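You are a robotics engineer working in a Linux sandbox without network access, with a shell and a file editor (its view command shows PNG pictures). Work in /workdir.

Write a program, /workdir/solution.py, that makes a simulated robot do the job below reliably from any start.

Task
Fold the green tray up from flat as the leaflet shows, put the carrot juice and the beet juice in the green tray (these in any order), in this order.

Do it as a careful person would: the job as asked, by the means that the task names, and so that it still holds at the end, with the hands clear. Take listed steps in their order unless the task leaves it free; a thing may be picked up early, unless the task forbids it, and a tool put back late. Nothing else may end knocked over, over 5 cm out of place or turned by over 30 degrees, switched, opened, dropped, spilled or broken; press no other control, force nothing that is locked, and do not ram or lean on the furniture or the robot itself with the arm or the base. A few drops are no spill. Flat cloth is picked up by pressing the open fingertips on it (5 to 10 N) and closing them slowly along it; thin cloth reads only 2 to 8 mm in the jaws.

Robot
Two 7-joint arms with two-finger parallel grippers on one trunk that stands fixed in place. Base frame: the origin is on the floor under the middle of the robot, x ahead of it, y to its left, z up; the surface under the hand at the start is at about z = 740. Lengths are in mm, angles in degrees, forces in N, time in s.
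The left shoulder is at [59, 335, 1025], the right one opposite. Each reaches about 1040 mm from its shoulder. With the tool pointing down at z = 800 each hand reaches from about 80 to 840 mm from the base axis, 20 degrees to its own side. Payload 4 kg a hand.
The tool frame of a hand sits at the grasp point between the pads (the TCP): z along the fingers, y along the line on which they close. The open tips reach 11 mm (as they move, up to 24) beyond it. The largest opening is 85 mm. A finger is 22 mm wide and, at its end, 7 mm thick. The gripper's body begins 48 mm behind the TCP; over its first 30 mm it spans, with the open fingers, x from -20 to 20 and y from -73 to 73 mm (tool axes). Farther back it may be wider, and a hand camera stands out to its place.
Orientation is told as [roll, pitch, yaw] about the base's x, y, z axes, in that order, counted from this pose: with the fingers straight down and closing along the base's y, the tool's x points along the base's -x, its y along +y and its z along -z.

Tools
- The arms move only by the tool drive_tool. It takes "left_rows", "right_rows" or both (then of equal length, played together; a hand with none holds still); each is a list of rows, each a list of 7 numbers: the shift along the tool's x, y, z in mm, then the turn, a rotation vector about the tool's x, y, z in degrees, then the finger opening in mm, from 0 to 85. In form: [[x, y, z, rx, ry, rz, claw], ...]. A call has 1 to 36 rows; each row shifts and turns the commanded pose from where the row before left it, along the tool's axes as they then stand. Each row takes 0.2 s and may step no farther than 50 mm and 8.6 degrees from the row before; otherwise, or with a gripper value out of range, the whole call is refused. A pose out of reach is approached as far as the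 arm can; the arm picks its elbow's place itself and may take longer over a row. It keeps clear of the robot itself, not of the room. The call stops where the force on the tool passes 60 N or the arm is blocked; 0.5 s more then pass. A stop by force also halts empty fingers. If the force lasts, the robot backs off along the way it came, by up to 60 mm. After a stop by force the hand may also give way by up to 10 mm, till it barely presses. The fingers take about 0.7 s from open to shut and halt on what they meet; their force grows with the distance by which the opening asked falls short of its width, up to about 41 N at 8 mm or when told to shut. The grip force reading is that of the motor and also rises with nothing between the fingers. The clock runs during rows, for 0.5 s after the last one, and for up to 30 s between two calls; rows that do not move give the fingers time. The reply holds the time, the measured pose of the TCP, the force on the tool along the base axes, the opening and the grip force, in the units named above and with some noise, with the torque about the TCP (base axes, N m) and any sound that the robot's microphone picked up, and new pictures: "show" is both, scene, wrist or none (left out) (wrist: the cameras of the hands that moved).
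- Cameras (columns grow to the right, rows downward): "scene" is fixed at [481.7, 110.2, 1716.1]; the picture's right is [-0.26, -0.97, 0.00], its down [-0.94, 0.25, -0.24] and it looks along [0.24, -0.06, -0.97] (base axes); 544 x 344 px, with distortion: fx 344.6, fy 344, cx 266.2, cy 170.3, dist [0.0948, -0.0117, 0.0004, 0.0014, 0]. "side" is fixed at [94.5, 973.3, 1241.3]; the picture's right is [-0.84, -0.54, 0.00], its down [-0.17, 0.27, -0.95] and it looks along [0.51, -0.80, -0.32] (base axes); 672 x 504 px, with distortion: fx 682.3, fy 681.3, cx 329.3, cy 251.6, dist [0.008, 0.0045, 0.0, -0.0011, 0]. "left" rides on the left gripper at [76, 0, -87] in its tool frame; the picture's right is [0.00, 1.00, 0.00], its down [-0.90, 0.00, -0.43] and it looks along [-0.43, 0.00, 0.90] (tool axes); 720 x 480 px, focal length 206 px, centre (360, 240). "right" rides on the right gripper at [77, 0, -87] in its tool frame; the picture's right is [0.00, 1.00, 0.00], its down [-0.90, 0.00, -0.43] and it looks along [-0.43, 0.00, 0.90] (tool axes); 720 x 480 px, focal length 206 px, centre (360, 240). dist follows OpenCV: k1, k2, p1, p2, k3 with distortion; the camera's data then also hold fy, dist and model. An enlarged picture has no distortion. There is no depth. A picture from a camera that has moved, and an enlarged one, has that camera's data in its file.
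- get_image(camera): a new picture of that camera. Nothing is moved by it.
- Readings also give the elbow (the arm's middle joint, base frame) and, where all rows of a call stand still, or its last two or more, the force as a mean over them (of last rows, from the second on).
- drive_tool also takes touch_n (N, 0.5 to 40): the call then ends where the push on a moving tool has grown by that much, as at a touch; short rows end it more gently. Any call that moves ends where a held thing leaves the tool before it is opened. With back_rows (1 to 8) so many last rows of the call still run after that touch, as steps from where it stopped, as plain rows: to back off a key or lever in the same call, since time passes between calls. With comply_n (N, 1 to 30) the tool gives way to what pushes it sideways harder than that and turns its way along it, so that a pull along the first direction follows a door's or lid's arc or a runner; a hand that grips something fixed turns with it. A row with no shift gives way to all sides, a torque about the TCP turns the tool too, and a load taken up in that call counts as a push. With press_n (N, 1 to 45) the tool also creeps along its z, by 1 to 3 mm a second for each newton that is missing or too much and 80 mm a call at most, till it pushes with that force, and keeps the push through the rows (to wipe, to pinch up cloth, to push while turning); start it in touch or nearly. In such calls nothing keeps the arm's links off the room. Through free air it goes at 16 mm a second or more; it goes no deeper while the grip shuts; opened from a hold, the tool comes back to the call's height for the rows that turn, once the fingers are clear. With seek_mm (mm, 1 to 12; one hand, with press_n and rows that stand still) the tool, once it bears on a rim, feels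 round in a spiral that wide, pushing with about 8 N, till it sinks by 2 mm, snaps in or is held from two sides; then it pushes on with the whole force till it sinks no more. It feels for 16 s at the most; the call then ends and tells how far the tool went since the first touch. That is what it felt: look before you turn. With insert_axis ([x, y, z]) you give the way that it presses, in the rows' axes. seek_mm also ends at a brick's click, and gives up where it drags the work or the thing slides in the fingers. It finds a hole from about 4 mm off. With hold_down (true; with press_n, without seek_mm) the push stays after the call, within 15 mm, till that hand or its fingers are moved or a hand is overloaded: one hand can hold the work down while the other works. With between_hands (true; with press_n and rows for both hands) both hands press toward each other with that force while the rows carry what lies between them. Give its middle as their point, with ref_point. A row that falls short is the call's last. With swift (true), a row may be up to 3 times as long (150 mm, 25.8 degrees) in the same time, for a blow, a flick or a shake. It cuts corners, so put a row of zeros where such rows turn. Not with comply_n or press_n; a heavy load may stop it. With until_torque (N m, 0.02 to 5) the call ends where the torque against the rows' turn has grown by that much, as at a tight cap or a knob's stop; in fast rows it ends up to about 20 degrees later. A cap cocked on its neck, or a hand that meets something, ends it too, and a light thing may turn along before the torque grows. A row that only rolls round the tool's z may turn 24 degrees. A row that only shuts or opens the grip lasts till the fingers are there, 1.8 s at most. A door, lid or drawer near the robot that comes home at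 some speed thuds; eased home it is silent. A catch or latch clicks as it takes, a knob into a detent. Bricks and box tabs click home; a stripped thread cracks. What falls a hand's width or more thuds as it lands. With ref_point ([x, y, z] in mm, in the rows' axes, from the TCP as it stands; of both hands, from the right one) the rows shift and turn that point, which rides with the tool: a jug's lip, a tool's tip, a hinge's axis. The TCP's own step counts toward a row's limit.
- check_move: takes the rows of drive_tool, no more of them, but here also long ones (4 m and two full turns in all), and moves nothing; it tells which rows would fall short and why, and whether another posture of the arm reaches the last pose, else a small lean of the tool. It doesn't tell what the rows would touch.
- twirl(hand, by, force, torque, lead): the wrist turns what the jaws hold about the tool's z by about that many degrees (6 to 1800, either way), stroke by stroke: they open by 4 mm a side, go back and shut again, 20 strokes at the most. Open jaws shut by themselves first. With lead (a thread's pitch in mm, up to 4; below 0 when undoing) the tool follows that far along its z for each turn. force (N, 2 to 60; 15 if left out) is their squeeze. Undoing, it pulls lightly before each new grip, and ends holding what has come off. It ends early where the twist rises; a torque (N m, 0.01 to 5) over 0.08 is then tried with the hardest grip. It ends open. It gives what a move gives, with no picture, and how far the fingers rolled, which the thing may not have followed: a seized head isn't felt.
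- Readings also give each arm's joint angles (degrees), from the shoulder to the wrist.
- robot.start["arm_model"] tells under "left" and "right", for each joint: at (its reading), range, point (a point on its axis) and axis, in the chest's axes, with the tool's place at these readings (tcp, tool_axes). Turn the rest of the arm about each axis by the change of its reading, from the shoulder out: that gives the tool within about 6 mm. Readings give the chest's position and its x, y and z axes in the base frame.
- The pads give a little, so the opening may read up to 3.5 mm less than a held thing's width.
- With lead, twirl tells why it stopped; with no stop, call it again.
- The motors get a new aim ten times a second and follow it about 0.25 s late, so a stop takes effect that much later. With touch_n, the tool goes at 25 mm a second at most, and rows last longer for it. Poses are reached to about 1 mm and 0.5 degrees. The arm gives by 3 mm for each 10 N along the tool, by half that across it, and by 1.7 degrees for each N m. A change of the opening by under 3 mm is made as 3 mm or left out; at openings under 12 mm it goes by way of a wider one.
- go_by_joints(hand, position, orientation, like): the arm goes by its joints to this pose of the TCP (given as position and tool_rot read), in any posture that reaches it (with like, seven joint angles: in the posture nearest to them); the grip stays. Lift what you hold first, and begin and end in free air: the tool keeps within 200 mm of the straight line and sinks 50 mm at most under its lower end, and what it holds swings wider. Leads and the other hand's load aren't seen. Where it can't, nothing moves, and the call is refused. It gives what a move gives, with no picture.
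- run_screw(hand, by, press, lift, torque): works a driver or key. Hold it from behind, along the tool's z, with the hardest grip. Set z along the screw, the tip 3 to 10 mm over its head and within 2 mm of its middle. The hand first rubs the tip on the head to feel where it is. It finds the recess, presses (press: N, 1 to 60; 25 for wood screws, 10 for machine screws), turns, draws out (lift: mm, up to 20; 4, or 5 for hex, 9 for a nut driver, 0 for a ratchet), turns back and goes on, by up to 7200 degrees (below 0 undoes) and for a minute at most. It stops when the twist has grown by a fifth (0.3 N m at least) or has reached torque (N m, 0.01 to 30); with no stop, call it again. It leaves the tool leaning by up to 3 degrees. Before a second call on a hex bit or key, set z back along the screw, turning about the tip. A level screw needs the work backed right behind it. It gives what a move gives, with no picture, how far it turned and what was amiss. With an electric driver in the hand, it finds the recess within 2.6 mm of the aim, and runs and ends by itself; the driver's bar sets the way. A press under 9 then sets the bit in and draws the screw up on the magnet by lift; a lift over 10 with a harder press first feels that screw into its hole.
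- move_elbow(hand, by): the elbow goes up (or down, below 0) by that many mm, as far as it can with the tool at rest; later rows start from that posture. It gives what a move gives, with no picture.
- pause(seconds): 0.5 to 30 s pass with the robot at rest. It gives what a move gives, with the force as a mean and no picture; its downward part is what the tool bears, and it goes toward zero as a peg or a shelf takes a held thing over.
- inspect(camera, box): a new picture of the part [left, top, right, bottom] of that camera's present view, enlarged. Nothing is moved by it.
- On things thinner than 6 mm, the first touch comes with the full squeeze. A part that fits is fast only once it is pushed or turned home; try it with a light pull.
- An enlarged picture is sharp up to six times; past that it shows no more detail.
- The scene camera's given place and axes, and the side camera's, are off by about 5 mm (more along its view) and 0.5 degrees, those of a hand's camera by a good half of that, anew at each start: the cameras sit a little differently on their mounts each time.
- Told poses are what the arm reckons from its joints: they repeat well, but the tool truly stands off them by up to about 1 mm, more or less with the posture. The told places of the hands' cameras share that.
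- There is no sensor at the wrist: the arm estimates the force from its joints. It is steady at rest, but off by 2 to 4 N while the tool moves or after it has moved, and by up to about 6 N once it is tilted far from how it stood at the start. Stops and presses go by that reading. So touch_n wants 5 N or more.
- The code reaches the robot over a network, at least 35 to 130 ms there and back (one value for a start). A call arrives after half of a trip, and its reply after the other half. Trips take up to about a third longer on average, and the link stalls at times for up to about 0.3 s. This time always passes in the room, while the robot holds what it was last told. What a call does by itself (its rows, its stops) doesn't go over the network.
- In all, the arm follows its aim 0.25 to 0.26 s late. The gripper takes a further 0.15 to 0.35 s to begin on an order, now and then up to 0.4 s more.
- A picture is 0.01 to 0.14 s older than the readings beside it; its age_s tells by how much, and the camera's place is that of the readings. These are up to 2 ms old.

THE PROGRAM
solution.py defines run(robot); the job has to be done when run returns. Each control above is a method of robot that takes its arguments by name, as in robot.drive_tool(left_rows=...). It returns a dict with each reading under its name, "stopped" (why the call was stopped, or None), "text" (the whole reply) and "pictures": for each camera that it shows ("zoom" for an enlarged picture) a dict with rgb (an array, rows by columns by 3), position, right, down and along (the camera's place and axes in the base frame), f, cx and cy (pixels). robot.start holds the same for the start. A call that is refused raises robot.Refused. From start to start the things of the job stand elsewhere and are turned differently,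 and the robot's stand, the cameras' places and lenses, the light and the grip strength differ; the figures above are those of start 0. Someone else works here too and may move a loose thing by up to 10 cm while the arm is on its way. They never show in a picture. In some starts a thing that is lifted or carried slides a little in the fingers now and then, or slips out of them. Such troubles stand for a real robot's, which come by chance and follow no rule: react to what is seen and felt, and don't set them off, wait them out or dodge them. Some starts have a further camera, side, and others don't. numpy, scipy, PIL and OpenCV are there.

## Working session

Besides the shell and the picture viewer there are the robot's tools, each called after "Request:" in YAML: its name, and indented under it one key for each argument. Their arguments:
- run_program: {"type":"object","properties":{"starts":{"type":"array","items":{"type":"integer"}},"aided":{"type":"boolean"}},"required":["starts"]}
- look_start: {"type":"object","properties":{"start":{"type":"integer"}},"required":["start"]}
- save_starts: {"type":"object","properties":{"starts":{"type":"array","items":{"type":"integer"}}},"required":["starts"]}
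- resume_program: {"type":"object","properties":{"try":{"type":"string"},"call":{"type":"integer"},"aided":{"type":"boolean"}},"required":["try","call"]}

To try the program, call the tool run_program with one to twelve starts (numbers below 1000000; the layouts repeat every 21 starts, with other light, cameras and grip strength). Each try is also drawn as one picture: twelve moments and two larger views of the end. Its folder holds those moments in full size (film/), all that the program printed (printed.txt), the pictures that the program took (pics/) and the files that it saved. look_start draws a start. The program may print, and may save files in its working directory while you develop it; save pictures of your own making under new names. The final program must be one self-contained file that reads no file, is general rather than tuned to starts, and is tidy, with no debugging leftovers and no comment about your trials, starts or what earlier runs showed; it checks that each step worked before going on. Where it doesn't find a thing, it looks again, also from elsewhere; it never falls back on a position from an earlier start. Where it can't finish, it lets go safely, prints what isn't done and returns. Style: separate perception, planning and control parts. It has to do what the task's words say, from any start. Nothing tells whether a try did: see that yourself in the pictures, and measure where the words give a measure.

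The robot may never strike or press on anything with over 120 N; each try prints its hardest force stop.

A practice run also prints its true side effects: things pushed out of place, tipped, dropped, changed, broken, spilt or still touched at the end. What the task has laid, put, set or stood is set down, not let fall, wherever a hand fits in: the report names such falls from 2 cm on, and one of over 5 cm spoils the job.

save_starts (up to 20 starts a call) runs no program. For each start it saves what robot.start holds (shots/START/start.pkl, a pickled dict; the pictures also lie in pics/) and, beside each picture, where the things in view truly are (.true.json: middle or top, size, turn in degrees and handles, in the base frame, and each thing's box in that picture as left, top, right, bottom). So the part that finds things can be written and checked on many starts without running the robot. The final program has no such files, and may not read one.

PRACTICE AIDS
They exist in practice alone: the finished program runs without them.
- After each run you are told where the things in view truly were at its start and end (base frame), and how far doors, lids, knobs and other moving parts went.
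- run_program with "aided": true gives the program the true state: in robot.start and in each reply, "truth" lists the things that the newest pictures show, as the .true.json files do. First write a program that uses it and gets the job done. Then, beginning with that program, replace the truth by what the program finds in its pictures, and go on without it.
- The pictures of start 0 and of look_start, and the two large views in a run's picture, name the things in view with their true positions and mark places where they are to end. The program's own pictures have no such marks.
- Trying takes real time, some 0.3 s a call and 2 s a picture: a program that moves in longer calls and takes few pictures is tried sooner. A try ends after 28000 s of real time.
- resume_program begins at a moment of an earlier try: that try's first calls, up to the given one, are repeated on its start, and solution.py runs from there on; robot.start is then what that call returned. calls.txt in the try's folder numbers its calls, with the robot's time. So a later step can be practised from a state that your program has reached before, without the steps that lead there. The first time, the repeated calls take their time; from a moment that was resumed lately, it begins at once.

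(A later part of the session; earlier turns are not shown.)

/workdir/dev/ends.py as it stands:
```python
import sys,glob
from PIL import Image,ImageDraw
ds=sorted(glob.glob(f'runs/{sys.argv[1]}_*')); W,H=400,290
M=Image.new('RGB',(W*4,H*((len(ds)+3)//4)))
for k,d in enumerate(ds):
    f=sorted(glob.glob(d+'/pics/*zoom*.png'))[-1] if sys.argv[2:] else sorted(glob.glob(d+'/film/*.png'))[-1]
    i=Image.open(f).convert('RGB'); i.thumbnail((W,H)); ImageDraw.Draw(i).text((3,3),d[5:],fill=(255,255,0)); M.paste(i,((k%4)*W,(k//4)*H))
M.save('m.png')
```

Request:
run_program:
  starts: [82000,82001,82002,82003,82004,82005,82006,82007,82008,82009,82010,82011]

```text
start 82000: the program ran to its end; ended at 694 s after 408 calls; force stops 0; side effects: none; picture: runs/093_start82000/film.png
truly, at the start (base frame, mm): green tray middle [547.0, -14.0, 741.0], turned 106.0 degrees; carrot juice middle [699.0, 90.0, 806.0], turned -64.0 degrees; green tray inside top [543.0, -15.0, 742.0], turned 106.0 degrees; beet juice middle [761.0, -5.0, 806.0], turned 104.0 degrees; green tray right inner wall middle [500.0, 153.0, 741.0], turned to -0.0 degrees (shut 90.0, open 0.0); green tray right wall top middle [508.0, 126.0, 741.0], turned to -0.0 degrees (shut 90.0, open 0.0); green tray right back ear middle [439.0, 73.0, 741.0], turned to -0.0 degrees (shut 90.0, open 0.0); green tray left back ear middle [500.0, -144.0, 741.0], turned to 0.0 degrees (shut 90.0, open 0.0); green tray right outer wall middle [516.0, 99.0, 741.0], turned to 0.0 degrees (shut 90.0, open 0.0); green tray back wall middle [468.0, -36.0, 741.0], turned to -0.0 degrees (shut 90.0, open 0.0); green tray right front ear middle [594.0, 117.0, 741.0], turned to -0.0 degrees (shut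 90.0, open 0.0); green tray left wall top middle [587.0, -153.0, 741.0], turned to -0.0 degrees (shut 90.0, open 0.0); green tray left inner wall middle [594.0, -180.0, 741.0], turned to -0.0 degrees (shut 90.0, open 0.0); green tray left outer wall middle [579.0, -126.0, 741.0], turned to 0.0 degrees (shut 90.0, open 0.0); green tray front wall middle [626.0, 9.0, 741.0], turned to -0.0 degrees (shut 90.0, open 0.0); green tray left front ear middle [655.0, -100.0, 741.0], turned to -0.0 degrees (shut 90.0, open 0.0)
truly, at the end (base frame, mm): green tray middle [528.0, -26.0, 741.0], turned 102.0 degrees; carrot juice middle [518.0, 20.0, 808.0], turned -63.0 degrees; green tray inside top [524.0, -27.0, 742.0], turned 102.0 degrees; beet juice middle [538.0, -71.0, 808.0], turned 109.0 degrees; green tray left wall top middle [546.0, -113.0, 793.0], turned to 89.0 degrees (shut 90.0, open 0.0); green tray left back ear middle [515.0, -119.0, 766.0], turned to 89.5 degrees (shut 90.0, open 0.0); green tray left outer wall middle [546.0, -115.0, 767.0], turned to 89.5 degrees (shut 90.0, open 0.0); green tray left inner wall middle [545.0, -110.0, 767.0], turned to 90.2 degrees (shut 90.0, open 0.0); green tray right wall top middle [510.0, 61.0, 793.0], turned to 89.1 degrees (shut 90.0, open 0.0); green tray left front ear middle [576.0, -106.0, 765.0], turned to 89.5 degrees (shut 90.0, open 0.0); green tray right outer wall middle [509.0, 63.0, 767.0], turned to 89.5 degrees (shut 90.0, open 0.0); green tray right back ear middle [479.0, 54.0, 766.0], turned to 89.5 degrees (shut 90.0, open 0.0); green tray right inner wall middle [510.0, 58.0, 767.0], turned to 90.1 degrees (shut 90.0, open 0.0); green tray right front ear middle [540.0, 67.0, 765.0], turned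 to 89.5 degrees (shut 90.0, open 0.0); green tray back wall middle [473.0, -37.0, 767.0], turned to 89.4 degrees (shut 90.0, open 0.0); juicing bowl middle [721.0, -240.0, 776.0], turned 45.0 degrees
truly, parts that move: green tray right inner wall turns from 90 (shut) to 0 (open) degrees: -0 at the start, -0.4 to 105.7 on the way, 90.1 at the end; green tray right wall top turns from 90 (shut) to 0 (open) degrees: -0 at the start, -0.7 to 103.9 on the way, 89.1 at the end; green tray right back ear turns from 90 (shut) to 0 (open) degrees: -0 at the start, -80.4 to 161.7 on the way, 89.5 at the end; green tray left back ear turns from 90 (shut) to 0 (open) degrees: 0 at the start, -80.4 to 172 on the way, 89.5 at the end; green tray right outer wall turns from 90 (shut) to 0 (open) degrees: 0 at the start, 0 to 90.4 on the way, 89.5 at the end; green tray back wall turns from 90 (shut) to 0 (open) degrees: -0 at the start, -0 to 165.5 on the way, 89.4 at the end; green tray right front ear turns from 90 (shut) to 0 (open) degrees: -0 at the start, -74.6 to 159.3 on the way, 89.5 at the end; green tray left wall top turns from 90 (shut) to 0 (open) degrees: -0 at the start, -0 to 104.4 on the way, 89 at the end
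The tray is folded and holds both juices.

start 82001: the program ran to its end; ended at 640 s after 369 calls; force stops 0; side effects: none; picture: runs/093_start82001/film.png
truly, at the start (base frame, mm): green tray middle [592.0, -10.0, 741.0], turned -93.0 degrees; carrot juice middle [741.0, 69.0, 806.0], turned 62.0 degrees; green tray inside top [596.0, -10.0, 742.0], turned -93.0 degrees; beet juice middle [837.0, -1.0, 806.0], turned -142.0 degrees; green tray right front ear middle [505.0, -118.0, 741.0], turned to -0.0 degrees (shut 90.0, open 0.0); green tray left front ear middle [518.0, 107.0, 741.0], turned to -0.0 degrees (shut 90.0, open 0.0); green tray left inner wall middle [601.0, 163.0, 741.0], turned to -0.0 degrees (shut 90.0, open 0.0); green tray left wall top middle [600.0, 135.0, 741.0], turned to -0.0 degrees (shut 90.0, open 0.0); green tray right inner wall middle [582.0, -183.0, 741.0], turned to -0.0 degrees (shut 90.0, open 0.0); green tray right wall top middle [584.0, -155.0, 741.0], turned to -0.0 degrees (shut 90.0, open 0.0); green tray right outer wall middle [585.0, -127.0, 741.0], turned to 0.0 degrees (shut 90.0, open 0.0); green tray left outer wall middle [598.0, 107.0, 741.0], turned to 0.0 degrees (shut 90.0, open 0.0); green tray front wall middle [510.0, -5.0, 741.0], turned to -0.0 degrees (shut 90.0, open 0.0); green tray left back ear middle [678.0, 98.0, 741.0], turned to 0.0 degrees (shut 90.0, open 0.0); green tray right back ear middle [666.0, -127.0, 741.0], turned to -0.0 degrees (shut 90.0, open 0.0); green tray back wall middle [674.0, -14.0, 741.0], turned to -0.0 degrees (shut 90.0, open 0.0)
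truly, at the end (base frame, mm): green tray middle [574.0, -57.0, 741.0], turned -83.0 degrees; carrot juice middle [568.0, -9.0, 808.0], turned 62.0 degrees; green tray inside top [578.0, -56.0, 742.0], turned -83.0 degrees; beet juice middle [580.0, -101.0, 808.0], turned -143.0 degrees; green tray right wall top middle [585.0, -145.0, 793.0], turned to 88.6 degrees (shut 90.0, open 0.0); green tray right front ear middle [554.0, -149.0, 766.0], turned to 89.5 degrees (shut 90.0, open 0.0); green tray right outer wall middle [585.0, -147.0, 767.0], turned to 89.5 degrees (shut 90.0, open 0.0); green tray right inner wall middle [585.0, -142.0, 768.0], turned to 90.6 degrees (shut 90.0, open 0.0); green tray right back ear middle [617.0, -141.0, 766.0], turned to 89.5 degrees (shut 90.0, open 0.0); green tray front wall middle [518.0, -64.0, 767.0], turned to 89.4 degrees (shut 90.0, open 0.0); green tray left wall top middle [563.0, 31.0, 793.0], turned to 88.5 degrees (shut 90.0, open 0.0); green tray left front ear middle [532.0, 27.0, 766.0], turned to 89.5 degrees (shut 90.0, open 0.0); green tray left outer wall middle [563.0, 33.0, 767.0], turned to 89.5 degrees (shut 90.0, open 0.0); green tray left inner wall middle [564.0, 28.0, 768.0], turned to 90.7 degrees (shut 90.0, open 0.0); green tray left back ear middle [595.0, 35.0, 766.0], turned to 89.5 degrees (shut 90.0, open 0.0); green tray back wall middle [630.0, -50.0, 767.0], turned to 89.4 degrees (shut 90.0, open 0.0)
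truly, parts that move: green tray right front ear turns from 90 (shut) to 0 (open) degrees: -0 at the start, -76.6 to 172 on the way, 89.5 at the end; green tray left front ear turns from 90 (shut) to 0 (open) degrees: -0 at the start, -76.6 to 162.3 on the way, 89.5 at the end; green tray left inner wall turns from 90 (shut) to 0 (open) degrees: -0 at the start, -0 to 107.3 on the way, 90.7 at the end; green tray left wall top turns from 90 (shut) to 0 (open) degrees: -0 at the start, -0 to 102.4 on the way, 88.5 at the end; green tray right inner wall turns from 90 (shut) to 0 (open) degrees: -0 at the start, -0 to 105.1 on the way, 90.6 at the end; green tray right wall top turns from 90 (shut) to 0 (open) degrees: -0 at the start, -0 to 104.2 on the way, 88.6 at the end; green tray right outer wall turns from 90 (shut) to 0 (open) degrees: 0 at the start, 0 to 90.5 on the way, 89.5 at the end; green tray left outer wall turns from 90 (shut) to 0 (open) degrees: 0 at the start, 0 to 90.4 on the way, 89.5 at the end
The tray is folded and holds both juices.

start 82002: the program ran to its end; ended at 642 s after 375 calls; force stops 0; side effects: none; picture: runs/093_start82002/film.png
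truly, at the start (base frame, mm): green tray middle [672.0, 78.0, 741.0], turned -97.0 degrees; carrot juice middle [849.0, 94.0, 806.0], turned -85.0 degrees; green tray inside top [675.0, 77.0, 742.0], turned -97.0 degrees; beet juice middle [840.0, -119.0, 806.0], turned -163.0 degrees; juicing bowl middle [640.0, -279.0, 776.0], turned 0.0 degrees; wiper cage middle [575.0, -413.0, 765.0], turned -90.0 degrees; green tray right inner wall middle [651.0, -94.0, 741.0], turned to -0.0 degrees (shut 90.0, open 0.0); green tray left front ear middle [605.0, 200.0, 741.0], turned to -0.0 degrees (shut 90.0, open 0.0); green tray right front ear middle [578.0, -24.0, 741.0], turned to -0.0 degrees (shut 90.0, open 0.0); green tray right wall top middle [654.0, -66.0, 741.0], turned to -0.0 degrees (shut 90.0, open 0.0); green tray right outer wall middle [657.0, -38.0, 741.0], turned to 0.0 degrees (shut 90.0, open 0.0); green tray left inner wall middle [692.0, 250.0, 741.0], turned to -0.0 degrees (shut 90.0, open 0.0); green tray front wall middle [590.0, 88.0, 741.0], turned to -0.0 degrees (shut 90.0, open 0.0); green tray left wall top middle [689.0, 222.0, 741.0], turned to -0.0 degrees (shut 90.0, open 0.0); green tray left outer wall middle [686.0, 194.0, 741.0], turned to 0.0 degrees (shut 90.0, open 0.0); cone strainer middle [706.0, -412.0, 768.0], turned -90.0 degrees
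truly, at the end (base frame, mm): green tray middle [565.0, 103.0, 741.0], turned -95.0 degrees; carrot juice middle [569.0, 147.0, 808.0], turned -86.0 degrees; green tray inside top [569.0, 103.0, 742.0], turned -95.0 degrees; beet juice middle [561.0, 59.0, 808.0], turned -163.0 degrees; green tray left wall top middle [573.0, 192.0, 793.0], turned to 88.4 degrees (shut 90.0, open 0.0); wiper cage middle [575.0, -413.0, 765.0], turned -90.0 degrees; green tray left front ear middle [541.0, 195.0, 766.0], turned to 89.5 degrees (shut 90.0, open 0.0); green tray left outer wall middle [573.0, 194.0, 767.0], turned to 89.5 degrees (shut 90.0, open 0.0); green tray left inner wall middle [572.0, 189.0, 768.0], turned to 90.8 degrees (shut 90.0, open 0.0); green tray left back ear middle [604.0, 189.0, 766.0], turned to 89.5 degrees (shut 90.0, open 0.0); green tray front wall middle [509.0, 109.0, 767.0], turned to 89.4 degrees (shut 90.0, open 0.0); juicing bowl middle [640.0, -279.0, 776.0], turned 0.0 degrees; cone strainer middle [706.0, -412.0, 768.0], turned -90.0 degrees; green tray back wall middle [621.0, 98.0, 767.0], turned to 89.4 degrees (shut 90.0, open 0.0); green tray right wall top middle [557.0, 15.0, 793.0], turned to 88.8 degrees (shut 90.0, open 0.0); green tray right front ear middle [525.0, 18.0, 766.0], turned to 89.5 degrees (shut 90.0, open 0.0)
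truly, parts that move: green tray right inner wall turns from 90 (shut) to 0 (open) degrees: -0 at the start, -0 to 105 on the way, 90.4 at the end; green tray left front ear turns from 90 (shut) to 0 (open) degrees: -0 at the start, -76.3 to 160.8 on the way, 89.5 at the end; green tray right front ear turns from 90 (shut) to 0 (open) degrees: -0 at the start, -76.3 to 168.3 on the way, 89.5 at the end; green tray right wall top turns from 90 (shut) to 0 (open) degrees: -0 at the start, -0 to 104.1 on the way, 88.8 at the end; green tray right outer wall turns from 90 (shut) to 0 (open) degrees: 0 at the start, 0 to 90.5 on the way, 89.5 at the end; green tray left inner wall turns from 90 (shut) to 0 (open) degrees: -0 at the start, -0 to 105.6 on the way, 90.8 at the end; green tray front wall turns from 90 (shut) to 0 (open) degrees: -0 at the start, -0 to 164.9 on the way, 89.4 at the end; green tray left wall top turns from 90 (shut) to 0 (open) degrees: -0 at the start, -0 to 103.1 on the way, 88.4 at the end
The tray is folded and holds both juices.

start 82003: the program ran to its end; ended at 752 s after 417 calls; force stops 0; side effects: none; picture: runs/093_start82003/film.png
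truly, at the start (base frame, mm): green tray middle [642.0, -21.0, 741.0], turned 90.0 degrees; carrot juice middle [868.0, 172.0, 806.0], turned 3.0 degrees; green tray inside top [638.0, -21.0, 742.0], turned 90.0 degrees; beet juice middle [873.0, -134.0, 806.0], turned -173.0 degrees; green tray right back ear middle [562.0, 92.0, 741.0], turned to -0.0 degrees (shut 90.0, open 0.0); green tray right inner wall middle [642.0, 152.0, 741.0], turned to -0.0 degrees (shut 90.0, open 0.0); green tray right wall top middle [642.0, 124.0, 741.0], turned to -0.0 degrees (shut 90.0, open 0.0); green tray right outer wall middle [642.0, 96.0, 741.0], turned to 0.0 degrees (shut 90.0, open 0.0); green tray left back ear middle [561.0, -134.0, 741.0], turned to 0.0 degrees (shut 90.0, open 0.0); green tray left inner wall middle [641.0, -194.0, 741.0], turned to -0.0 degrees (shut 90.0, open 0.0); green tray back wall middle [560.0, -21.0, 741.0], turned to -0.0 degrees (shut 90.0, open 0.0); green tray left wall top middle [641.0, -167.0, 741.0], turned to -0.0 degrees (shut 90.0, open 0.0); wiper cage middle [625.0, -413.0, 765.0], turned -90.0 degrees; green tray left outer wall middle [641.0, -138.0, 741.0], turned to 0.0 degrees (shut 90.0, open 0.0); juicing bowl middle [690.0, -279.0, 776.0], turned 0.0 degrees; green tray right front ear middle [723.0, 91.0, 741.0], turned to -0.0 degrees (shut 90.0, open 0.0)
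truly, at the end (base frame, mm): green tray middle [614.0, 38.0, 741.0], turned 81.0 degrees; carrot juice middle [621.0, 83.0, 808.0], turned 3.0 degrees; green tray inside top [610.0, 39.0, 742.0], turned 81.0 degrees; beet juice middle [605.0, -7.0, 808.0], turned -173.0 degrees; wiper cage middle [625.0, -413.0, 765.0], turned -90.0 degrees; green tray right back ear middle [597.0, 131.0, 766.0], turned to 89.5 degrees (shut 90.0, open 0.0); green tray right wall top middle [629.0, 126.0, 793.0], turned to 88.4 degrees (shut 90.0, open 0.0); green tray right outer wall middle [629.0, 128.0, 767.0], turned to 89.5 degrees (shut 90.0, open 0.0); green tray right inner wall middle [628.0, 123.0, 768.0], turned to 90.8 degrees (shut 90.0, open 0.0); juicing bowl middle [690.0, -279.0, 776.0], turned 0.0 degrees; green tray back wall middle [559.0, 48.0, 767.0], turned to 89.4 degrees (shut 90.0, open 0.0); green tray left wall top middle [599.0, -49.0, 793.0], turned to 88.8 degrees (shut 90.0, open 0.0); green tray right front ear middle [660.0, 121.0, 765.0], turned to 89.5 degrees (shut 90.0, open 0.0); green tray left back ear middle [568.0, -44.0, 766.0], turned to 89.5 degrees (shut 90.0, open 0.0); green tray left outer wall middle [599.0, -51.0, 767.0], turned to 89.5 degrees (shut 90.0, open 0.0); green tray left inner wall middle [600.0, -46.0, 767.0], turned to 90.4 degrees (shut 90.0, open 0.0)
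truly, parts that move: green tray right back ear turns from 90 (shut) to 0 (open) degrees: -0 at the start, -76 to 161 on the way, 89.5 at the end; green tray right inner wall turns from 90 (shut) to 0 (open) degrees: -0 at the start, -0.4 to 106.6 on the way, 90.8 at the end; green tray right wall top turns from 90 (shut) to 0 (open) degrees: -0 at the start, -0.1 to 102.5 on the way, 88.4 at the end; green tray right outer wall turns from 90 (shut) to 0 (open) degrees: 0 at the start, 0 to 90.5 on the way, 89.5 at the end; green tray left back ear turns from 90 (shut) to 0 (open) degrees: 0 at the start, -76 to 172 on the way, 89.5 at the end; green tray left inner wall turns from 90 (shut) to 0 (open) degrees: -0 at the start, -0 to 108 on the way, 90.4 at the end; green tray back wall turns from 90 (shut) to 0 (open) degrees: -0 at the start, -0 to 164.9 on the way, 89.4 at the end; green tray left wall top turns from 90 (shut) to 0 (open) degrees: -0 at the start, -0 to 104.3 on the way, 88.8 at the end
The tray is folded and holds both juices.

start 82004: the program ran to its end; ended at 666 s after 374 calls; force stops 0; side effects: none; picture: runs/093_start82004/film.png
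truly, at the start (base frame, mm): green tray middle [643.0, 119.0, 741.0], turned 98.0 degrees; carrot juice middle [831.0, 219.0, 806.0], turned 90.0 degrees; green tray inside top [639.0, 118.0, 742.0], turned 98.0 degrees; beet juice middle [800.0, 10.0, 806.0], turned -12.0 degrees; green tray left back ear middle [578.0, -4.0, 741.0], turned to 0.0 degrees (shut 90.0, open 0.0); juicing bowl middle [640.0, -229.0, 776.0], turned 0.0 degrees; green tray left inner wall middle [666.0, -53.0, 741.0], turned to -0.0 degrees (shut 90.0, open 0.0); green tray left wall top middle [662.0, -25.0, 741.0], turned to -0.0 degrees (shut 90.0, open 0.0); green tray left outer wall middle [658.0, 3.0, 741.0], turned to 0.0 degrees (shut 90.0, open 0.0); green tray right back ear middle [548.0, 220.0, 741.0], turned to -0.0 degrees (shut 90.0, open 0.0); green tray back wall middle [561.0, 108.0, 741.0], turned to -0.0 degrees (shut 90.0, open 0.0); wiper cage middle [575.0, -363.0, 765.0], turned -90.0 degrees; green tray right inner wall middle [620.0, 291.0, 741.0], turned to -0.0 degrees (shut 90.0, open 0.0); green tray right wall top middle [623.0, 263.0, 741.0], turned to -0.0 degrees (shut 90.0, open 0.0); green tray right outer wall middle [627.0, 235.0, 741.0], turned to 0.0 degrees (shut 90.0, open 0.0); green tray left front ear middle [737.0, 18.0, 741.0], turned to -0.0 degrees (shut 90.0, open 0.0)
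truly, at the end (base frame, mm): green tray middle [560.0, 119.0, 741.0], turned 84.0 degrees; carrot juice middle [565.0, 164.0, 808.0], turned 89.0 degrees; green tray inside top [556.0, 119.0, 742.0], turned 84.0 degrees; beet juice middle [556.0, 73.0, 808.0], turned -12.0 degrees; green tray right wall top middle [569.0, 207.0, 793.0], turned to 88.5 degrees (shut 90.0, open 0.0); wiper cage middle [575.0, -363.0, 765.0], turned -90.0 degrees; green tray right back ear middle [537.0, 210.0, 766.0], turned to 89.5 degrees (shut 90.0, open 0.0); green tray right outer wall middle [569.0, 209.0, 767.0], turned to 89.5 degrees (shut 90.0, open 0.0); green tray right inner wall middle [569.0, 204.0, 768.0], turned to 90.7 degrees (shut 90.0, open 0.0); green tray back wall middle [504.0, 124.0, 767.0], turned to 89.4 degrees (shut 90.0, open 0.0); green tray right front ear middle [601.0, 204.0, 766.0], turned to 89.5 degrees (shut 90.0, open 0.0); juicing bowl middle [640.0, -229.0, 776.0], turned 0.0 degrees; cone strainer middle [706.0, -362.0, 768.0], turned -90.0 degrees; green tray front wall middle [616.0, 113.0, 767.0], turned to 89.4 degrees (shut 90.0, open 0.0); green tray left wall top middle [552.0, 30.0, 793.0], turned to 88.7 degrees (shut 90.0, open 0.0); green tray left back ear middle [520.0, 33.0, 766.0], turned to 89.5 degrees (shut 90.0, open 0.0)
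truly, parts that move: green tray left back ear turns from 90 (shut) to 0 (open) degrees: 0 at the start, -75.7 to 171.1 on the way, 89.5 at the end; green tray left inner wall turns from 90 (shut) to 0 (open) degrees: -0 at the start, -0 to 106.5 on the way, 90.5 at the end; green tray left wall top turns from 90 (shut) to 0 (open) degrees: -0 at the start, -0 to 103.9 on the way, 88.7 at the end; green tray left outer wall turns from 90 (shut) to 0 (open) degrees: 0 at the start, 0 to 90.5 on the way, 89.5 at the end; green tray right back ear turns from 90 (shut) to 0 (open) degrees: -0 at the start, -75.7 to 159.8 on the way, 89.5 at the end; green tray back wall turns from 90 (shut) to 0 (open) degrees: -0 at the start, -0 to 164.6 on the way, 89.4 at the end; green tray right inner wall turns from 90 (shut) to 0 (open) degrees: -0 at the start, -0 to 104.8 on the way, 90.7 at the end; green tray right wall top turns from 90 (shut) to 0 (open) degrees: -0 at the start, -0 to 103 on the way, 88.5 at the end
The tray is folded and holds both juices.

start 82005: the program ran to its end; ended at 642 s after 372 calls; force stops 0; side effects: none; picture: runs/093_start82005/film.png
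truly, at the start (base frame, mm): green tray middle [631.0, 41.0, 741.0], turned -64.0 degrees; carrot juice middle [831.0, 12.0, 806.0], turned -10.0 degrees; green tray inside top [635.0, 43.0, 742.0], turned -64.0 degrees; beet juice middle [784.0, -115.0, 807.0], turned -164.0 degrees; wiper cage middle [575.0, -363.0, 765.0], turned -90.0 degrees; juicing bowl middle [640.0, -229.0, 776.0], turned 0.0 degrees; green tray right front ear middle [608.0, -95.0, 741.0], turned to -0.0 degrees (shut 90.0, open 0.0); green tray left inner wall middle [556.0, 197.0, 741.0], turned to -0.0 degrees (shut 90.0, open 0.0); green tray left wall top middle [568.0, 172.0, 741.0], turned to -0.0 degrees (shut 90.0, open 0.0); cone strainer middle [706.0, -362.0, 768.0], turned -90.0 degrees; green tray front wall middle [557.0, 6.0, 741.0], turned to -0.0 degrees (shut 90.0, open 0.0); green tray left outer wall middle [580.0, 147.0, 741.0], turned to 0.0 degrees (shut 90.0, open 0.0); green tray right inner wall middle [706.0, -115.0, 741.0], turned to -0.0 degrees (shut 90.0, open 0.0); green tray left front ear middle [510.0, 108.0, 741.0], turned to -0.0 degrees (shut 90.0, open 0.0); green tray right wall top middle [694.0, -90.0, 741.0], turned to -0.0 degrees (shut 90.0, open 0.0); green tray right outer wall middle [682.0, -64.0, 741.0], turned to 0.0 degrees (shut 90.0, open 0.0)
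truly, at the end (base frame, mm): green tray middle [548.0, 123.0, 741.0], turned -81.0 degrees; carrot juice middle [555.0, 79.0, 808.0], turned -9.0 degrees; green tray inside top [552.0, 124.0, 742.0], turned -81.0 degrees; beet juice middle [542.0, 168.0, 808.0], turned -170.0 degrees; green tray left wall top middle [534.0, 211.0, 793.0], turned to 88.5 degrees (shut 90.0, open 0.0); green tray left front ear middle [503.0, 206.0, 766.0], turned to 89.5 degrees (shut 90.0, open 0.0); green tray left outer wall middle [534.0, 213.0, 767.0], turned to 89.5 degrees (shut 90.0, open 0.0); wiper cage middle [575.0, -363.0, 765.0], turned -90.0 degrees; green tray left inner wall middle [535.0, 208.0, 768.0], turned to 90.7 degrees (shut 90.0, open 0.0); green tray left back ear middle [566.0, 216.0, 766.0], turned to 89.5 degrees (shut 90.0, open 0.0); green tray front wall middle [493.0, 114.0, 767.0], turned to 89.4 degrees (shut 90.0, open 0.0); juicing bowl middle [640.0, -229.0, 776.0], turned 0.0 degrees; green tray back wall middle [604.0, 132.0, 767.0], turned to 89.4 degrees (shut 90.0, open 0.0); cone strainer middle [706.0, -362.0, 768.0], turned -90.0 degrees; green tray right wall top middle [562.0, 36.0, 793.0], turned to 88.7 degrees (shut 90.0, open 0.0); motor base middle [615.0, -602.0, 822.0], turned -90.0 degrees
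truly, parts that move: green tray right front ear turns from 90 (shut) to 0 (open) degrees: -0 at the start, -76.8 to 171.5 on the way, 89.5 at the end; green tray left inner wall turns from 90 (shut) to 0 (open) degrees: -0 at the start, -0 to 104.8 on the way, 90.7 at the end; green tray left wall top turns from 90 (shut) to 0 (open) degrees: -0 at the start, -0 to 103.2 on the way, 88.5 at the end; green tray front wall turns from 90 (shut) to 0 (open) degrees: -0 at the start, -0.1 to 164.9 on the way, 89.4 at the end; green tray left outer wall turns from 90 (shut) to 0 (open) degrees: 0 at the start, 0 to 90.4 on the way, 89.5 at the end; green tray right inner wall turns from 90 (shut) to 0 (open) degrees: -0 at the start, -0 to 107.2 on the way, 90.5 at the end; green tray left front ear turns from 90 (shut) to 0 (open) degrees: -0 at the start, -76.8 to 160.9 on the way, 89.5 at the end; green tray right wall top turns from 90 (shut) to 0 (open) degrees: -0 at the start, -0 to 103.5 on the way, 88.7 at the end
The tray is folded and holds both juices.

start 82006: the program ran to its end; ended at 664 s after 375 calls; force stops 0; side effects: none; picture: runs/093_start82006/film.png
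truly, at the start (base frame, mm): green tray middle [674.0, -51.0, 741.0], turned -76.0 degrees; carrot juice middle [856.0, 5.0, 806.0], turned 82.0 degrees; green tray inside top [678.0, -50.0, 742.0], turned -76.0 degrees; beet juice middle [811.0, -260.0, 806.0], turned 156.0 degrees; green tray left inner wall middle [633.0, 117.0, 741.0], turned to -0.0 degrees (shut 90.0, open 0.0); green tray left front ear middle [569.0, 40.0, 741.0], turned to -0.0 degrees (shut 90.0, open 0.0); green tray left wall top middle [640.0, 90.0, 741.0], turned to -0.0 degrees (shut 90.0, open 0.0); green tray left outer wall middle [647.0, 63.0, 741.0], turned to 0.0 degrees (shut 90.0, open 0.0); green tray left back ear middle [726.0, 78.0, 741.0], turned to 0.0 degrees (shut 90.0, open 0.0); motor base middle [615.0, -752.0, 822.0], turned -90.0 degrees; green tray front wall middle [594.0, -70.0, 741.0], turned to -0.0 degrees (shut 90.0, open 0.0); wiper cage middle [575.0, -513.0, 765.0], turned -90.0 degrees; green tray back wall middle [754.0, -31.0, 741.0], turned to -0.0 degrees (shut 90.0, open 0.0)
truly, at the end (base frame, mm): green tray middle [553.0, -20.0, 741.0], turned -84.0 degrees; carrot juice middle [559.0, -68.0, 808.0], turned 81.0 degrees; green tray inside top [557.0, -20.0, 742.0], turned -84.0 degrees; beet juice middle [547.0, 27.0, 808.0], turned 157.0 degrees; green tray right wall top middle [562.0, -109.0, 793.0], turned to 89.1 degrees (shut 90.0, open 0.0); wiper cage middle [575.0, -513.0, 765.0], turned -90.0 degrees; green tray right front ear middle [530.0, -112.0, 766.0], turned to 89.5 degrees (shut 90.0, open 0.0); juicing bowl middle [640.0, -379.0, 776.0], turned 0.0 degrees; green tray right outer wall middle [562.0, -111.0, 767.0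], turned to 89.5 degrees (shut 90.0, open 0.0); green tray right inner wall middle [562.0, -106.0, 767.0], turned to 90.1 degrees (shut 90.0, open 0.0); green tray left wall top middle [543.0, 68.0, 793.0], turned to 88.8 degrees (shut 90.0, open 0.0); green tray left front ear middle [512.0, 64.0, 766.0], turned to 89.5 degrees (shut 90.0, open 0.0); green tray right back ear middle [594.0, -105.0, 766.0], turned to 89.5 degrees (shut 90.0, open 0.0); green tray left outer wall middle [543.0, 70.0, 767.0], turned to 89.5 degrees (shut 90.0, open 0.0); green tray left inner wall middle [544.0, 65.0, 767.0], turned to 90.4 degrees (shut 90.0, open 0.0); green tray left back ear middle [575.0, 71.0, 766.0], turned to 89.5 degrees (shut 90.0, open 0.0)
truly, parts that move: green tray left inner wall turns from 90 (shut) to 0 (open) degrees: -0 at the start, -0.3 to 104.7 on the way, 90.4 at the end; green tray left front ear turns from 90 (shut) to 0 (open) degrees: -0 at the start, -76.4 to 158 on the way, 89.5 at the end; green tray left wall top turns from 90 (shut) to 0 (open) degrees: -0 at the start, -0 to 102.8 on the way, 88.8 at the end; green tray left outer wall turns from 90 (shut) to 0 (open) degrees: 0 at the start, 0 to 90.5 on the way, 89.5 at the end; green tray left back ear turns from 90 (shut) to 0 (open) degrees: 0 at the start, -74.2 to 161.3 on the way, 89.5 at the end; green tray front wall turns from 90 (shut) to 0 (open) degrees: -0 at the start, -0 to 165 on the way, 89.4 at the end; green tray back wall turns from 90 (shut) to 0 (open) degrees: -0 at the start, -0 to 164 on the way, 89.4 at the end; green tray right front ear turns from 90 (shut) to 0 (open) degrees: -0 at the start, -76.4 to 166.3 on the way, 89.5 at the end
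The tray is folded and holds both juices.

start 82007: the program ran to its end; ended at 729 s after 392 calls; force stops 0; side effects: none; picture: runs/093_start82007/film.png
truly, at the start (base frame, mm): green tray middle [570.0, -16.0, 741.0], turned -35.0 degrees; carrot juice middle [671.0, 206.0, 806.0], turned -88.0 degrees; green tray inside top [573.0, -13.0, 742.0], turned -35.0 degrees; beet juice middle [849.0, -43.0, 806.0], turned -91.0 degrees; green tray front wall middle [524.0, -84.0, 741.0], turned to -0.0 degrees (shut 90.0, open 0.0); green tray right front ear middle [617.0, -147.0, 741.0], turned to -0.0 degrees (shut 90.0, open 0.0); green tray left front ear middle [432.0, -18.0, 741.0], turned to -0.0 degrees (shut 90.0, open 0.0); green tray right outer wall middle [666.0, -83.0, 741.0], turned to 0.0 degrees (shut 90.0, open 0.0); green tray right wall top middle [690.0, -99.0, 741.0], turned to -0.0 degrees (shut 90.0, open 0.0); green tray right inner wall middle [713.0, -115.0, 741.0], turned to -0.0 degrees (shut 90.0, open 0.0); green tray left outer wall middle [474.0, 50.0, 741.0], turned to 0.0 degrees (shut 90.0, open 0.0); juicing bowl middle [791.0, -240.0, 776.0], turned 45.0 degrees; green tray left wall top middle [451.0, 66.0, 741.0], turned to -0.0 degrees (shut 90.0, open 0.0); green tray back wall middle [617.0, 51.0, 741.0], turned to -0.0 degrees (shut 90.0, open 0.0); green tray right back ear middle [709.0, -14.0, 741.0], turned to 0.0 degrees (shut 90.0, open 0.0); green tray left inner wall middle [428.0, 82.0, 741.0], turned to -0.0 degrees (shut 90.0, open 0.0)
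truly, at the end (base frame, mm): green tray middle [560.0, -45.0, 741.0], turned -34.0 degrees; carrot juice middle [523.0, -18.0, 808.0], turned -93.0 degrees; green tray inside top [562.0, -41.0, 742.0], turned -34.0 degrees; beet juice middle [601.0, -72.0, 808.0], turned -91.0 degrees; green tray front wall middle [528.0, -91.0, 767.0], turned to 89.4 degrees (shut 90.0, open 0.0); green tray right front ear middle [615.0, -121.0, 766.0], turned to 89.5 degrees (shut 90.0, open 0.0); green tray right wall top middle [633.0, -95.0, 793.0], turned to 89.1 degrees (shut 90.0, open 0.0); green tray left wall top middle [487.0, 5.0, 793.0], turned to 88.5 degrees (shut 90.0, open 0.0); green tray left back ear middle [504.0, 31.0, 765.0], turned to 89.5 degrees (shut 90.0, open 0.0); green tray left front ear middle [469.0, -21.0, 766.0], turned to 89.5 degrees (shut 90.0, open 0.0); green tray right inner wall middle [631.0, -93.0, 767.0], turned to 90.1 degrees (shut 90.0, open 0.0); green tray right outer wall middle [635.0, -96.0, 767.0], turned to 89.5 degrees (shut 90.0, open 0.0); green tray left outer wall middle [485.0, 7.0, 767.0], turned to 89.5 degrees (shut 90.0, open 0.0); green tray left inner wall middle [489.0, 4.0, 768.0], turned to 90.7 degrees (shut 90.0, open 0.0); green tray right back ear middle [651.0, -69.0, 765.0], turned to 89.5 degrees (shut 90.0, open 0.0)
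truly, parts that move: green tray front wall turns from 90 (shut) to 0 (open) degrees: -0 at the start, -0 to 165.1 on the way, 89.4 at the end; green tray right front ear turns from 90 (shut) to 0 (open) degrees: -0 at the start, -76.8 to 172 on the way, 89.5 at the end; green tray left front ear turns from 90 (shut) to 0 (open) degrees: -0 at the start, -76.8 to 161.3 on the way, 89.5 at the end; green tray right outer wall turns from 90 (shut) to 0 (open) degrees: 0 at the start, 0 to 90.5 on the way, 89.5 at the end; green tray right wall top turns from 90 (shut) to 0 (open) degrees: -0 at the start, -0 to 104.4 on the way, 89.1 at the end; green tray right inner wall turns from 90 (shut) to 0 (open) degrees: -0 at the start, -0 to 108.2 on the way, 90.1 at the end; green tray left outer wall turns from 90 (shut) to 0 (open) degrees: 0 at the start, 0 to 90.5 on the way, 89.5 at the end; green tray left wall top turns from 90 (shut) to 0 (open) degrees: -0 at the start, -0 to 103.7 on the way, 88.5 at the end
The tray is folded and holds both juices.

start 82008: the program ran to its end; ended at 615 s after 356 calls; force stops 0; side effects: none; picture: runs/093_start82008/film.png
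truly, at the start (base frame, mm): green tray middle [623.0, 99.0, 741.0], turned 95.0 degrees; carrot juice middle [794.0, 194.0, 806.0], turned -31.0 degrees; green tray inside top [619.0, 99.0, 742.0], turned 95.0 degrees; beet juice middle [860.0, 27.0, 806.0], turned 107.0 degrees; juicing bowl middle [640.0, -229.0, 776.0], turned 0.0 degrees; green tray right back ear middle [533.0, 205.0, 741.0], turned to -0.0 degrees (shut 90.0, open 0.0); green tray left back ear middle [552.0, -20.0, 741.0], turned to 0.0 degrees (shut 90.0, open 0.0); green tray left inner wall middle [637.0, -73.0, 741.0], turned to -0.0 degrees (shut 90.0, open 0.0); wiper cage middle [575.0, -363.0, 765.0], turned -90.0 degrees; green tray left wall top middle [635.0, -46.0, 741.0], turned to -0.0 degrees (shut 90.0, open 0.0); green tray right wall top middle [611.0, 244.0, 741.0], turned to -0.0 degrees (shut 90.0, open 0.0); green tray right inner wall middle [608.0, 272.0, 741.0], turned to -0.0 degrees (shut 90.0, open 0.0); green tray right outer wall middle [613.0, 216.0, 741.0], turned to 0.0 degrees (shut 90.0, open 0.0); green tray left outer wall middle [633.0, -17.0, 741.0], turned to 0.0 degrees (shut 90.0, open 0.0); green tray back wall middle [541.0, 92.0, 741.0], turned to -0.0 degrees (shut 90.0, open 0.0); cone strainer middle [706.0, -362.0, 768.0], turned -90.0 degrees
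truly, at the end (base frame, mm): green tray middle [551.0, 121.0, 741.0], turned 89.0 degrees; carrot juice middle [553.0, 165.0, 808.0], turned -31.0 degrees; green tray inside top [547.0, 121.0, 742.0], turned 89.0 degrees; beet juice middle [552.0, 71.0, 808.0], turned 111.0 degrees; green tray right wall top middle [552.0, 210.0, 793.0], turned to 89.0 degrees (shut 90.0, open 0.0); green tray right back ear middle [520.0, 210.0, 766.0], turned to 89.5 degrees (shut 90.0, open 0.0); wiper cage middle [575.0, -363.0, 765.0], turned -90.0 degrees; green tray right outer wall middle [552.0, 212.0, 767.0], turned to 89.5 degrees (shut 90.0, open 0.0); green tray right inner wall middle [552.0, 207.0, 767.0], turned to 90.2 degrees (shut 90.0, open 0.0); green tray right front ear middle [584.0, 209.0, 766.0], turned to 89.5 degrees (shut 90.0, open 0.0); green tray back wall middle [495.0, 122.0, 767.0], turned to 89.4 degrees (shut 90.0, open 0.0); juicing bowl middle [640.0, -229.0, 776.0], turned 0.0 degrees; green tray front wall middle [607.0, 121.0, 767.0], turned to 89.4 degrees (shut 90.0, open 0.0); cone strainer middle [706.0, -362.0, 768.0], turned -90.0 degrees; green tray left wall top middle [550.0, 32.0, 793.0], turned to 88.6 degrees (shut 90.0, open 0.0); motor base middle [615.0, -602.0, 822.0], turned -90.0 degrees
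truly, parts that move: green tray right back ear turns from 90 (shut) to 0 (open) degrees: -0 at the start, -75.9 to 162.3 on the way, 89.5 at the end; green tray left back ear turns from 90 (shut) to 0 (open) degrees: 0 at the start, -75.9 to 166.2 on the way, 89.5 at the end; green tray left inner wall turns from 90 (shut) to 0 (open) degrees: -0 at the start, -0 to 104.9 on the way, 90.6 at the end; green tray left wall top turns from 90 (shut) to 0 (open) degrees: -0 at the start, -0 to 104.2 on the way, 88.6 at the end; green tray right wall top turns from 90 (shut) to 0 (open) degrees: -0 at the start, -0 to 103.8 on the way, 89 at the end; green tray right inner wall turns from 90 (shut) to 0 (open) degrees: -0 at the start, -0 to 105.3 on the way, 90.2 at the end; green tray right outer wall turns from 90 (shut) to 0 (open) degrees: 0 at the start, 0 to 90.5 on the way, 89.5 at the end; green tray left outer wall turns from 90 (shut) to 0 (open) degrees: 0 at the start, 0 to 90.5 on the way, 89.5 at the end
The tray is folded and holds both juices.

start 82009: the program ran to its end; ended at 764 s after 410 calls; force stops 0; side effects: none; picture: runs/093_start82009/film.png
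truly, at the start (base frame, mm): green tray middle [451.0, -17.0, 741.0], turned -35.0 degrees; carrot juice middle [553.0, 92.0, 806.0], turned -153.0 degrees; green tray inside top [454.0, -14.0, 742.0], turned -35.0 degrees; beet juice middle [662.0, -4.0, 806.0], turned -166.0 degrees; green tray back wall middle [499.0, 50.0, 741.0], turned to -0.0 degrees (shut 90.0, open 0.0); green tray left back ear middle [406.0, 113.0, 741.0], turned to 0.0 degrees (shut 90.0, open 0.0); green tray right front ear middle [497.0, -148.0, 741.0], turned to -0.0 degrees (shut 90.0, open 0.0); green tray front wall middle [404.0, -84.0, 741.0], turned to -0.0 degrees (shut 90.0, open 0.0); card tray leaflet middle [786.0, 167.0, 873.0], turned -51.0 degrees; green tray left outer wall middle [356.0, 50.0, 741.0], turned to 0.0 degrees (shut 90.0, open 0.0); green tray right back ear middle [590.0, -17.0, 741.0], turned to 0.0 degrees (shut 90.0, open 0.0); green tray left wall top middle [333.0, 66.0, 741.0], turned to -0.0 degrees (shut 90.0, open 0.0); green tray right outer wall middle [547.0, -85.0, 741.0], turned to 0.0 degrees (shut 90.0, open 0.0); green tray right wall top middle [570.0, -101.0, 741.0], turned to -0.0 degrees (shut 90.0, open 0.0); green tray left inner wall middle [310.0, 83.0, 741.0], turned to -0.0 degrees (shut 90.0, open 0.0); green tray right inner wall middle [593.0, -117.0, 741.0], turned to -0.0 degrees (shut 90.0, open 0.0)
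truly, at the end (base frame, mm): green tray middle [418.0, -112.0, 741.0], turned -51.0 degrees; carrot juice middle [389.0, -73.0, 808.0], turned -148.0 degrees; green tray inside top [421.0, -110.0, 742.0], turned -51.0 degrees; beet juice middle [448.0, -148.0, 808.0], turned -165.0 degrees; green tray right wall top middle [474.0, -181.0, 793.0], turned to 88.9 degrees (shut 90.0, open 0.0); green tray right front ear middle [449.0, -201.0, 766.0], turned to 89.5 degrees (shut 90.0, open 0.0); green tray right outer wall middle [475.0, -183.0, 767.0], turned to 89.5 degrees (shut 90.0, open 0.0); green tray right inner wall middle [472.0, -179.0, 767.0], turned to 90.3 degrees (shut 90.0, open 0.0); green tray front wall middle [374.0, -147.0, 767.0], turned to 89.4 degrees (shut 90.0, open 0.0); green tray right back ear middle [498.0, -162.0, 765.0], turned to 89.5 degrees (shut 90.0, open 0.0); green tray back wall middle [462.0, -77.0, 767.0], turned to 90.6 degrees (shut 90.0, open 0.0); green tray left wall top middle [363.0, -43.0, 793.0], turned to 89.0 degrees (shut 90.0, open 0.0); green tray left front ear middle [338.0, -63.0, 766.0], turned to 89.5 degrees (shut 90.0, open 0.0); green tray left inner wall middle [364.0, -45.0, 767.0], turned to 90.2 degrees (shut 90.0, open 0.0); green tray left outer wall middle [361.0, -41.0, 767.0], turned to 89.5 degrees (shut 90.0, open 0.0); green tray left back ear middle [387.0, -24.0, 765.0], turned to 89.5 degrees (shut 90.0, open 0.0)
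truly, parts that move: green tray back wall turns from 90 (shut) to 0 (open) degrees: -0 at the start, -0 to 165 on the way, 90.6 at the end; green tray left back ear turns from 90 (shut) to 0 (open) degrees: 0 at the start, -76.4 to 161.4 on the way, 89.5 at the end; green tray right front ear turns from 90 (shut) to 0 (open) degrees: -0 at the start, -75.8 to 172 on the way, 89.5 at the end; green tray front wall turns from 90 (shut) to 0 (open) degrees: -0 at the start, -0 to 164.7 on the way, 89.4 at the end; green tray left outer wall turns from 90 (shut) to 0 (open) degrees: 0 at the start, 0 to 90.4 on the way, 89.5 at the end; green tray right back ear turns from 90 (shut) to 0 (open) degrees: 0 at the start, -76.4 to 169 on the way, 89.5 at the end; green tray left wall top turns from 90 (shut) to 0 (open) degrees: -0 at the start, -0 to 103.8 on the way, 89 at the end; green tray right outer wall turns from 90 (shut) to 0 (open) degrees: 0 at the start, 0 to 90.5 on the way, 89.5 at the end
The tray is folded and holds both juices.

start 82010: the program ran to its end; ended at 716 s after 376 calls; force stops 0; side effects: none; picture: runs/093_start82010/film.png
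truly, at the start (base frame, mm): green tray middle [636.0, 166.0, 741.0], turned -122.0 degrees; carrot juice middle [855.0, 172.0, 806.0], turned 116.0 degrees; green tray inside top [640.0, 164.0, 742.0], turned -122.0 degrees; beet juice middle [808.0, 44.0, 806.0], turned -64.0 degrees; green tray front wall middle [567.0, 209.0, 741.0], turned to -0.0 degrees (shut 90.0, open 0.0); green tray left front ear middle [628.0, 304.0, 741.0], turned to -0.0 degrees (shut 90.0, open 0.0); green tray right inner wall middle [545.0, 19.0, 741.0], turned to -0.0 degrees (shut 90.0, open 0.0); green tray right front ear middle [509.0, 112.0, 741.0], turned to -0.0 degrees (shut 90.0, open 0.0); green tray right wall top middle [560.0, 42.0, 741.0], turned to -0.0 degrees (shut 90.0, open 0.0); green tray right outer wall middle [575.0, 66.0, 741.0], turned to 0.0 degrees (shut 90.0, open 0.0); green tray left outer wall middle [698.0, 265.0, 741.0], turned to 0.0 degrees (shut 90.0, open 0.0); green tray right back ear middle [645.0, 27.0, 741.0], turned to 0.0 degrees (shut 90.0, open 0.0); juicing bowl middle [640.0, -229.0, 776.0], turned 0.0 degrees; green tray left wall top middle [713.0, 289.0, 741.0], turned to -0.0 degrees (shut 90.0, open 0.0); green tray left inner wall middle [728.0, 313.0, 741.0], turned to -0.0 degrees (shut 90.0, open 0.0); green tray back wall middle [706.0, 122.0, 741.0], turned to -0.0 degrees (shut 90.0, open 0.0)
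truly, at the end (base frame, mm): green tray middle [561.0, 64.0, 741.0], turned -103.0 degrees; carrot juice middle [552.0, 17.0, 808.0], turned 116.0 degrees; green tray inside top [565.0, 63.0, 742.0], turned -103.0 degrees; beet juice middle [572.0, 109.0, 808.0], turned -64.0 degrees; wiper cage middle [575.0, -363.0, 765.0], turned -90.0 degrees; green tray left wall top middle [581.0, 151.0, 793.0], turned to 88.9 degrees (shut 90.0, open 0.0); green tray left front ear middle [550.0, 158.0, 766.0], turned to 89.5 degrees (shut 90.0, open 0.0); green tray left outer wall middle [581.0, 153.0, 767.0], turned to 89.5 degrees (shut 90.0, open 0.0); green tray left inner wall middle [580.0, 148.0, 767.0], turned to 90.3 degrees (shut 90.0, open 0.0); juicing bowl middle [640.0, -229.0, 776.0], turned 0.0 degrees; green tray front wall middle [506.0, 77.0, 767.0], turned to 89.4 degrees (shut 90.0, open 0.0); green tray left back ear middle [612.0, 143.0, 766.0], turned to 89.5 degrees (shut 90.0, open 0.0); cone strainer middle [706.0, -362.0, 768.0], turned -90.0 degrees; green tray right wall top middle [541.0, -23.0, 793.0], turned to 88.5 degrees (shut 90.0, open 0.0); motor base middle [615.0, -602.0, 822.0], turned -90.0 degrees; green tray right front ear middle [510.0, -15.0, 766.0], turned to 89.5 degrees (shut 90.0, open 0.0)
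truly, parts that move: green tray front wall turns from 90 (shut) to 0 (open) degrees: -0 at the start, -0 to 164.4 on the way, 89.4 at the end; green tray left front ear turns from 90 (shut) to 0 (open) degrees: -0 at the start, -75.1 to 161.3 on the way, 89.5 at the end; green tray right inner wall turns from 90 (shut) to 0 (open) degrees: -0 at the start, -0 to 107.8 on the way, 90.7 at the end; green tray right front ear turns from 90 (shut) to 0 (open) degrees: -0 at the start, -75.1 to 168.1 on the way, 89.5 at the end; green tray right wall top turns from 90 (shut) to 0 (open) degrees: -0 at the start, -0 to 104.3 on the way, 88.5 at the end; green tray right outer wall turns from 90 (shut) to 0 (open) degrees: 0 at the start, 0 to 90.5 on the way, 89.5 at the end; green tray left outer wall turns from 90 (shut) to 0 (open) degrees: 0 at the start, 0 to 90.4 on the way, 89.5 at the end; green tray right back ear turns from 90 (shut) to 0 (open) degrees: 0 at the start, -73.9 to 165.4 on the way, 89.5 at the end
The tray is folded and holds both juices.

start 82011: the program ran to its end; ended at 748 s after 410 calls; force stops 0; side effects: none; picture: runs/093_start82011/film.png
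truly, at the start (base frame, mm): green tray middle [649.0, 159.0, 741.0], turned -111.0 degrees; carrot juice middle [865.0, 149.0, 806.0], turned -55.0 degrees; green tray inside top [652.0, 157.0, 742.0], turned -111.0 degrees; beet juice middle [875.0, 15.0, 806.0], turned 28.0 degrees; green tray left front ear middle [613.0, 293.0, 741.0], turned to -0.0 degrees (shut 90.0, open 0.0); green tray front wall middle [572.0, 188.0, 741.0], turned to -0.0 degrees (shut 90.0, open 0.0); green tray left wall top middle [700.0, 295.0, 741.0], turned to -0.0 degrees (shut 90.0, open 0.0); green tray left outer wall middle [690.0, 268.0, 741.0], turned to 0.0 degrees (shut 90.0, open 0.0); green tray left inner wall middle [710.0, 321.0, 741.0], turned to -0.0 degrees (shut 90.0, open 0.0); green tray right front ear middle [534.0, 82.0, 741.0], turned to -0.0 degrees (shut 90.0, open 0.0); green tray left back ear middle [764.0, 236.0, 741.0], turned to 0.0 degrees (shut 90.0, open 0.0); green tray right inner wall middle [588.0, -3.0, 741.0], turned to -0.0 degrees (shut 90.0, open 0.0); juicing bowl middle [640.0, -229.0, 776.0], turned 0.0 degrees; green tray back wall middle [726.0, 130.0, 741.0], turned to -0.0 degrees (shut 90.0, open 0.0); green tray right wall top middle [597.0, 23.0, 741.0], turned to -0.0 degrees (shut 90.0, open 0.0); green tray right outer wall middle [607.0, 49.0, 741.0], turned to 0.0 degrees (shut 90.0, open 0.0)
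truly, at the end (base frame, mm): green tray middle [601.0, 159.0, 741.0], turned -121.0 degrees; carrot juice middle [622.0, 199.0, 808.0], turned -55.0 degrees; green tray inside top [605.0, 157.0, 742.0], turned -121.0 degrees; beet juice middle [576.0, 119.0, 808.0], turned 27.0 degrees; wiper cage middle [575.0, -363.0, 765.0], turned -90.0 degrees; green tray front wall middle [553.0, 188.0, 767.0], turned to 89.4 degrees (shut 90.0, open 0.0); green tray left front ear middle [619.0, 251.0, 766.0], turned to 89.5 degrees (shut 90.0, open 0.0); green tray left wall top middle [647.0, 235.0, 793.0], turned to 88.4 degrees (shut 90.0, open 0.0); green tray left inner wall middle [645.0, 233.0, 768.0], turned to 90.8 degrees (shut 90.0, open 0.0); green tray left outer wall middle [648.0, 237.0, 767.0], turned to 89.5 degrees (shut 90.0, open 0.0); green tray right front ear middle [528.0, 99.0, 766.0], turned to 89.5 degrees (shut 90.0, open 0.0); green tray right wall top middle [556.0, 83.0, 793.0], turned to 88.8 degrees (shut 90.0, open 0.0); juicing bowl middle [640.0, -229.0, 776.0], turned 0.0 degrees; green tray right inner wall middle [557.0, 85.0, 767.0], turned to 90.4 degrees (shut 90.0, open 0.0); green tray left back ear middle [674.0, 219.0, 765.0], turned to 89.5 degrees (shut 90.0, open 0.0); green tray right outer wall middle [554.0, 81.0, 767.0], turned to 89.5 degrees (shut 90.0, open 0.0)
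truly, parts that move: green tray left front ear turns from 90 (shut) to 0 (open) degrees: -0 at the start, -77 to 160 on the way, 89.5 at the end; green tray front wall turns from 90 (shut) to 0 (open) degrees: -0 at the start, -0 to 165.2 on the way, 89.4 at the end; green tray left wall top turns from 90 (shut) to 0 (open) degrees: -0 at the start, -0 to 103.4 on the way, 88.4 at the end; green tray left outer wall turns from 90 (shut) to 0 (open) degrees: 0 at the start, 0 to 90.5 on the way, 89.5 at the end; green tray left inner wall turns from 90 (shut) to 0 (open) degrees: -0 at the start, -0 to 105 on the way, 90.8 at the end; green tray right front ear turns from 90 (shut) to 0 (open) degrees: -0 at the start, -77 to 168.6 on the way, 89.5 at the end; green tray left back ear turns from 90 (shut) to 0 (open) degrees: 0 at the start, -74 to 158.6 on the way, 89.5 at the end; green tray right inner wall turns from 90 (shut) to 0 (open) degrees: -0 at the start, -0 to 106.3 on the way, 90.4 at the end
The tray is folded and holds both juices.
```

```bash
cd /workdir && python3 dev/ends.py 093; for d in runs/093_*; do echo $d; cat $d/printed.txt; done
```

```text
runs/093_start82000
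The tray is folded and holds both juices.
runs/093_start82001
The tray is folded and holds both juices.
runs/093_start82002
The tray is folded and holds both juices.
runs/093_start82003
The tray is folded and holds both juices.
runs/093_start82004
The tray is folded and holds both juices.
runs/093_start82005
The tray is folded and holds both juices.
runs/093_start82006
The tray is folded and holds both juices.
runs/093_start82007
The tray is folded and holds both juices.
runs/093_start82008
The tray is folded and holds both juices.
runs/093_start82009
The tray is folded and holds both juices.
runs/093_start82010
The tray is folded and holds both juices.
runs/093_start82011
The tray is folded and holds both juices.
```

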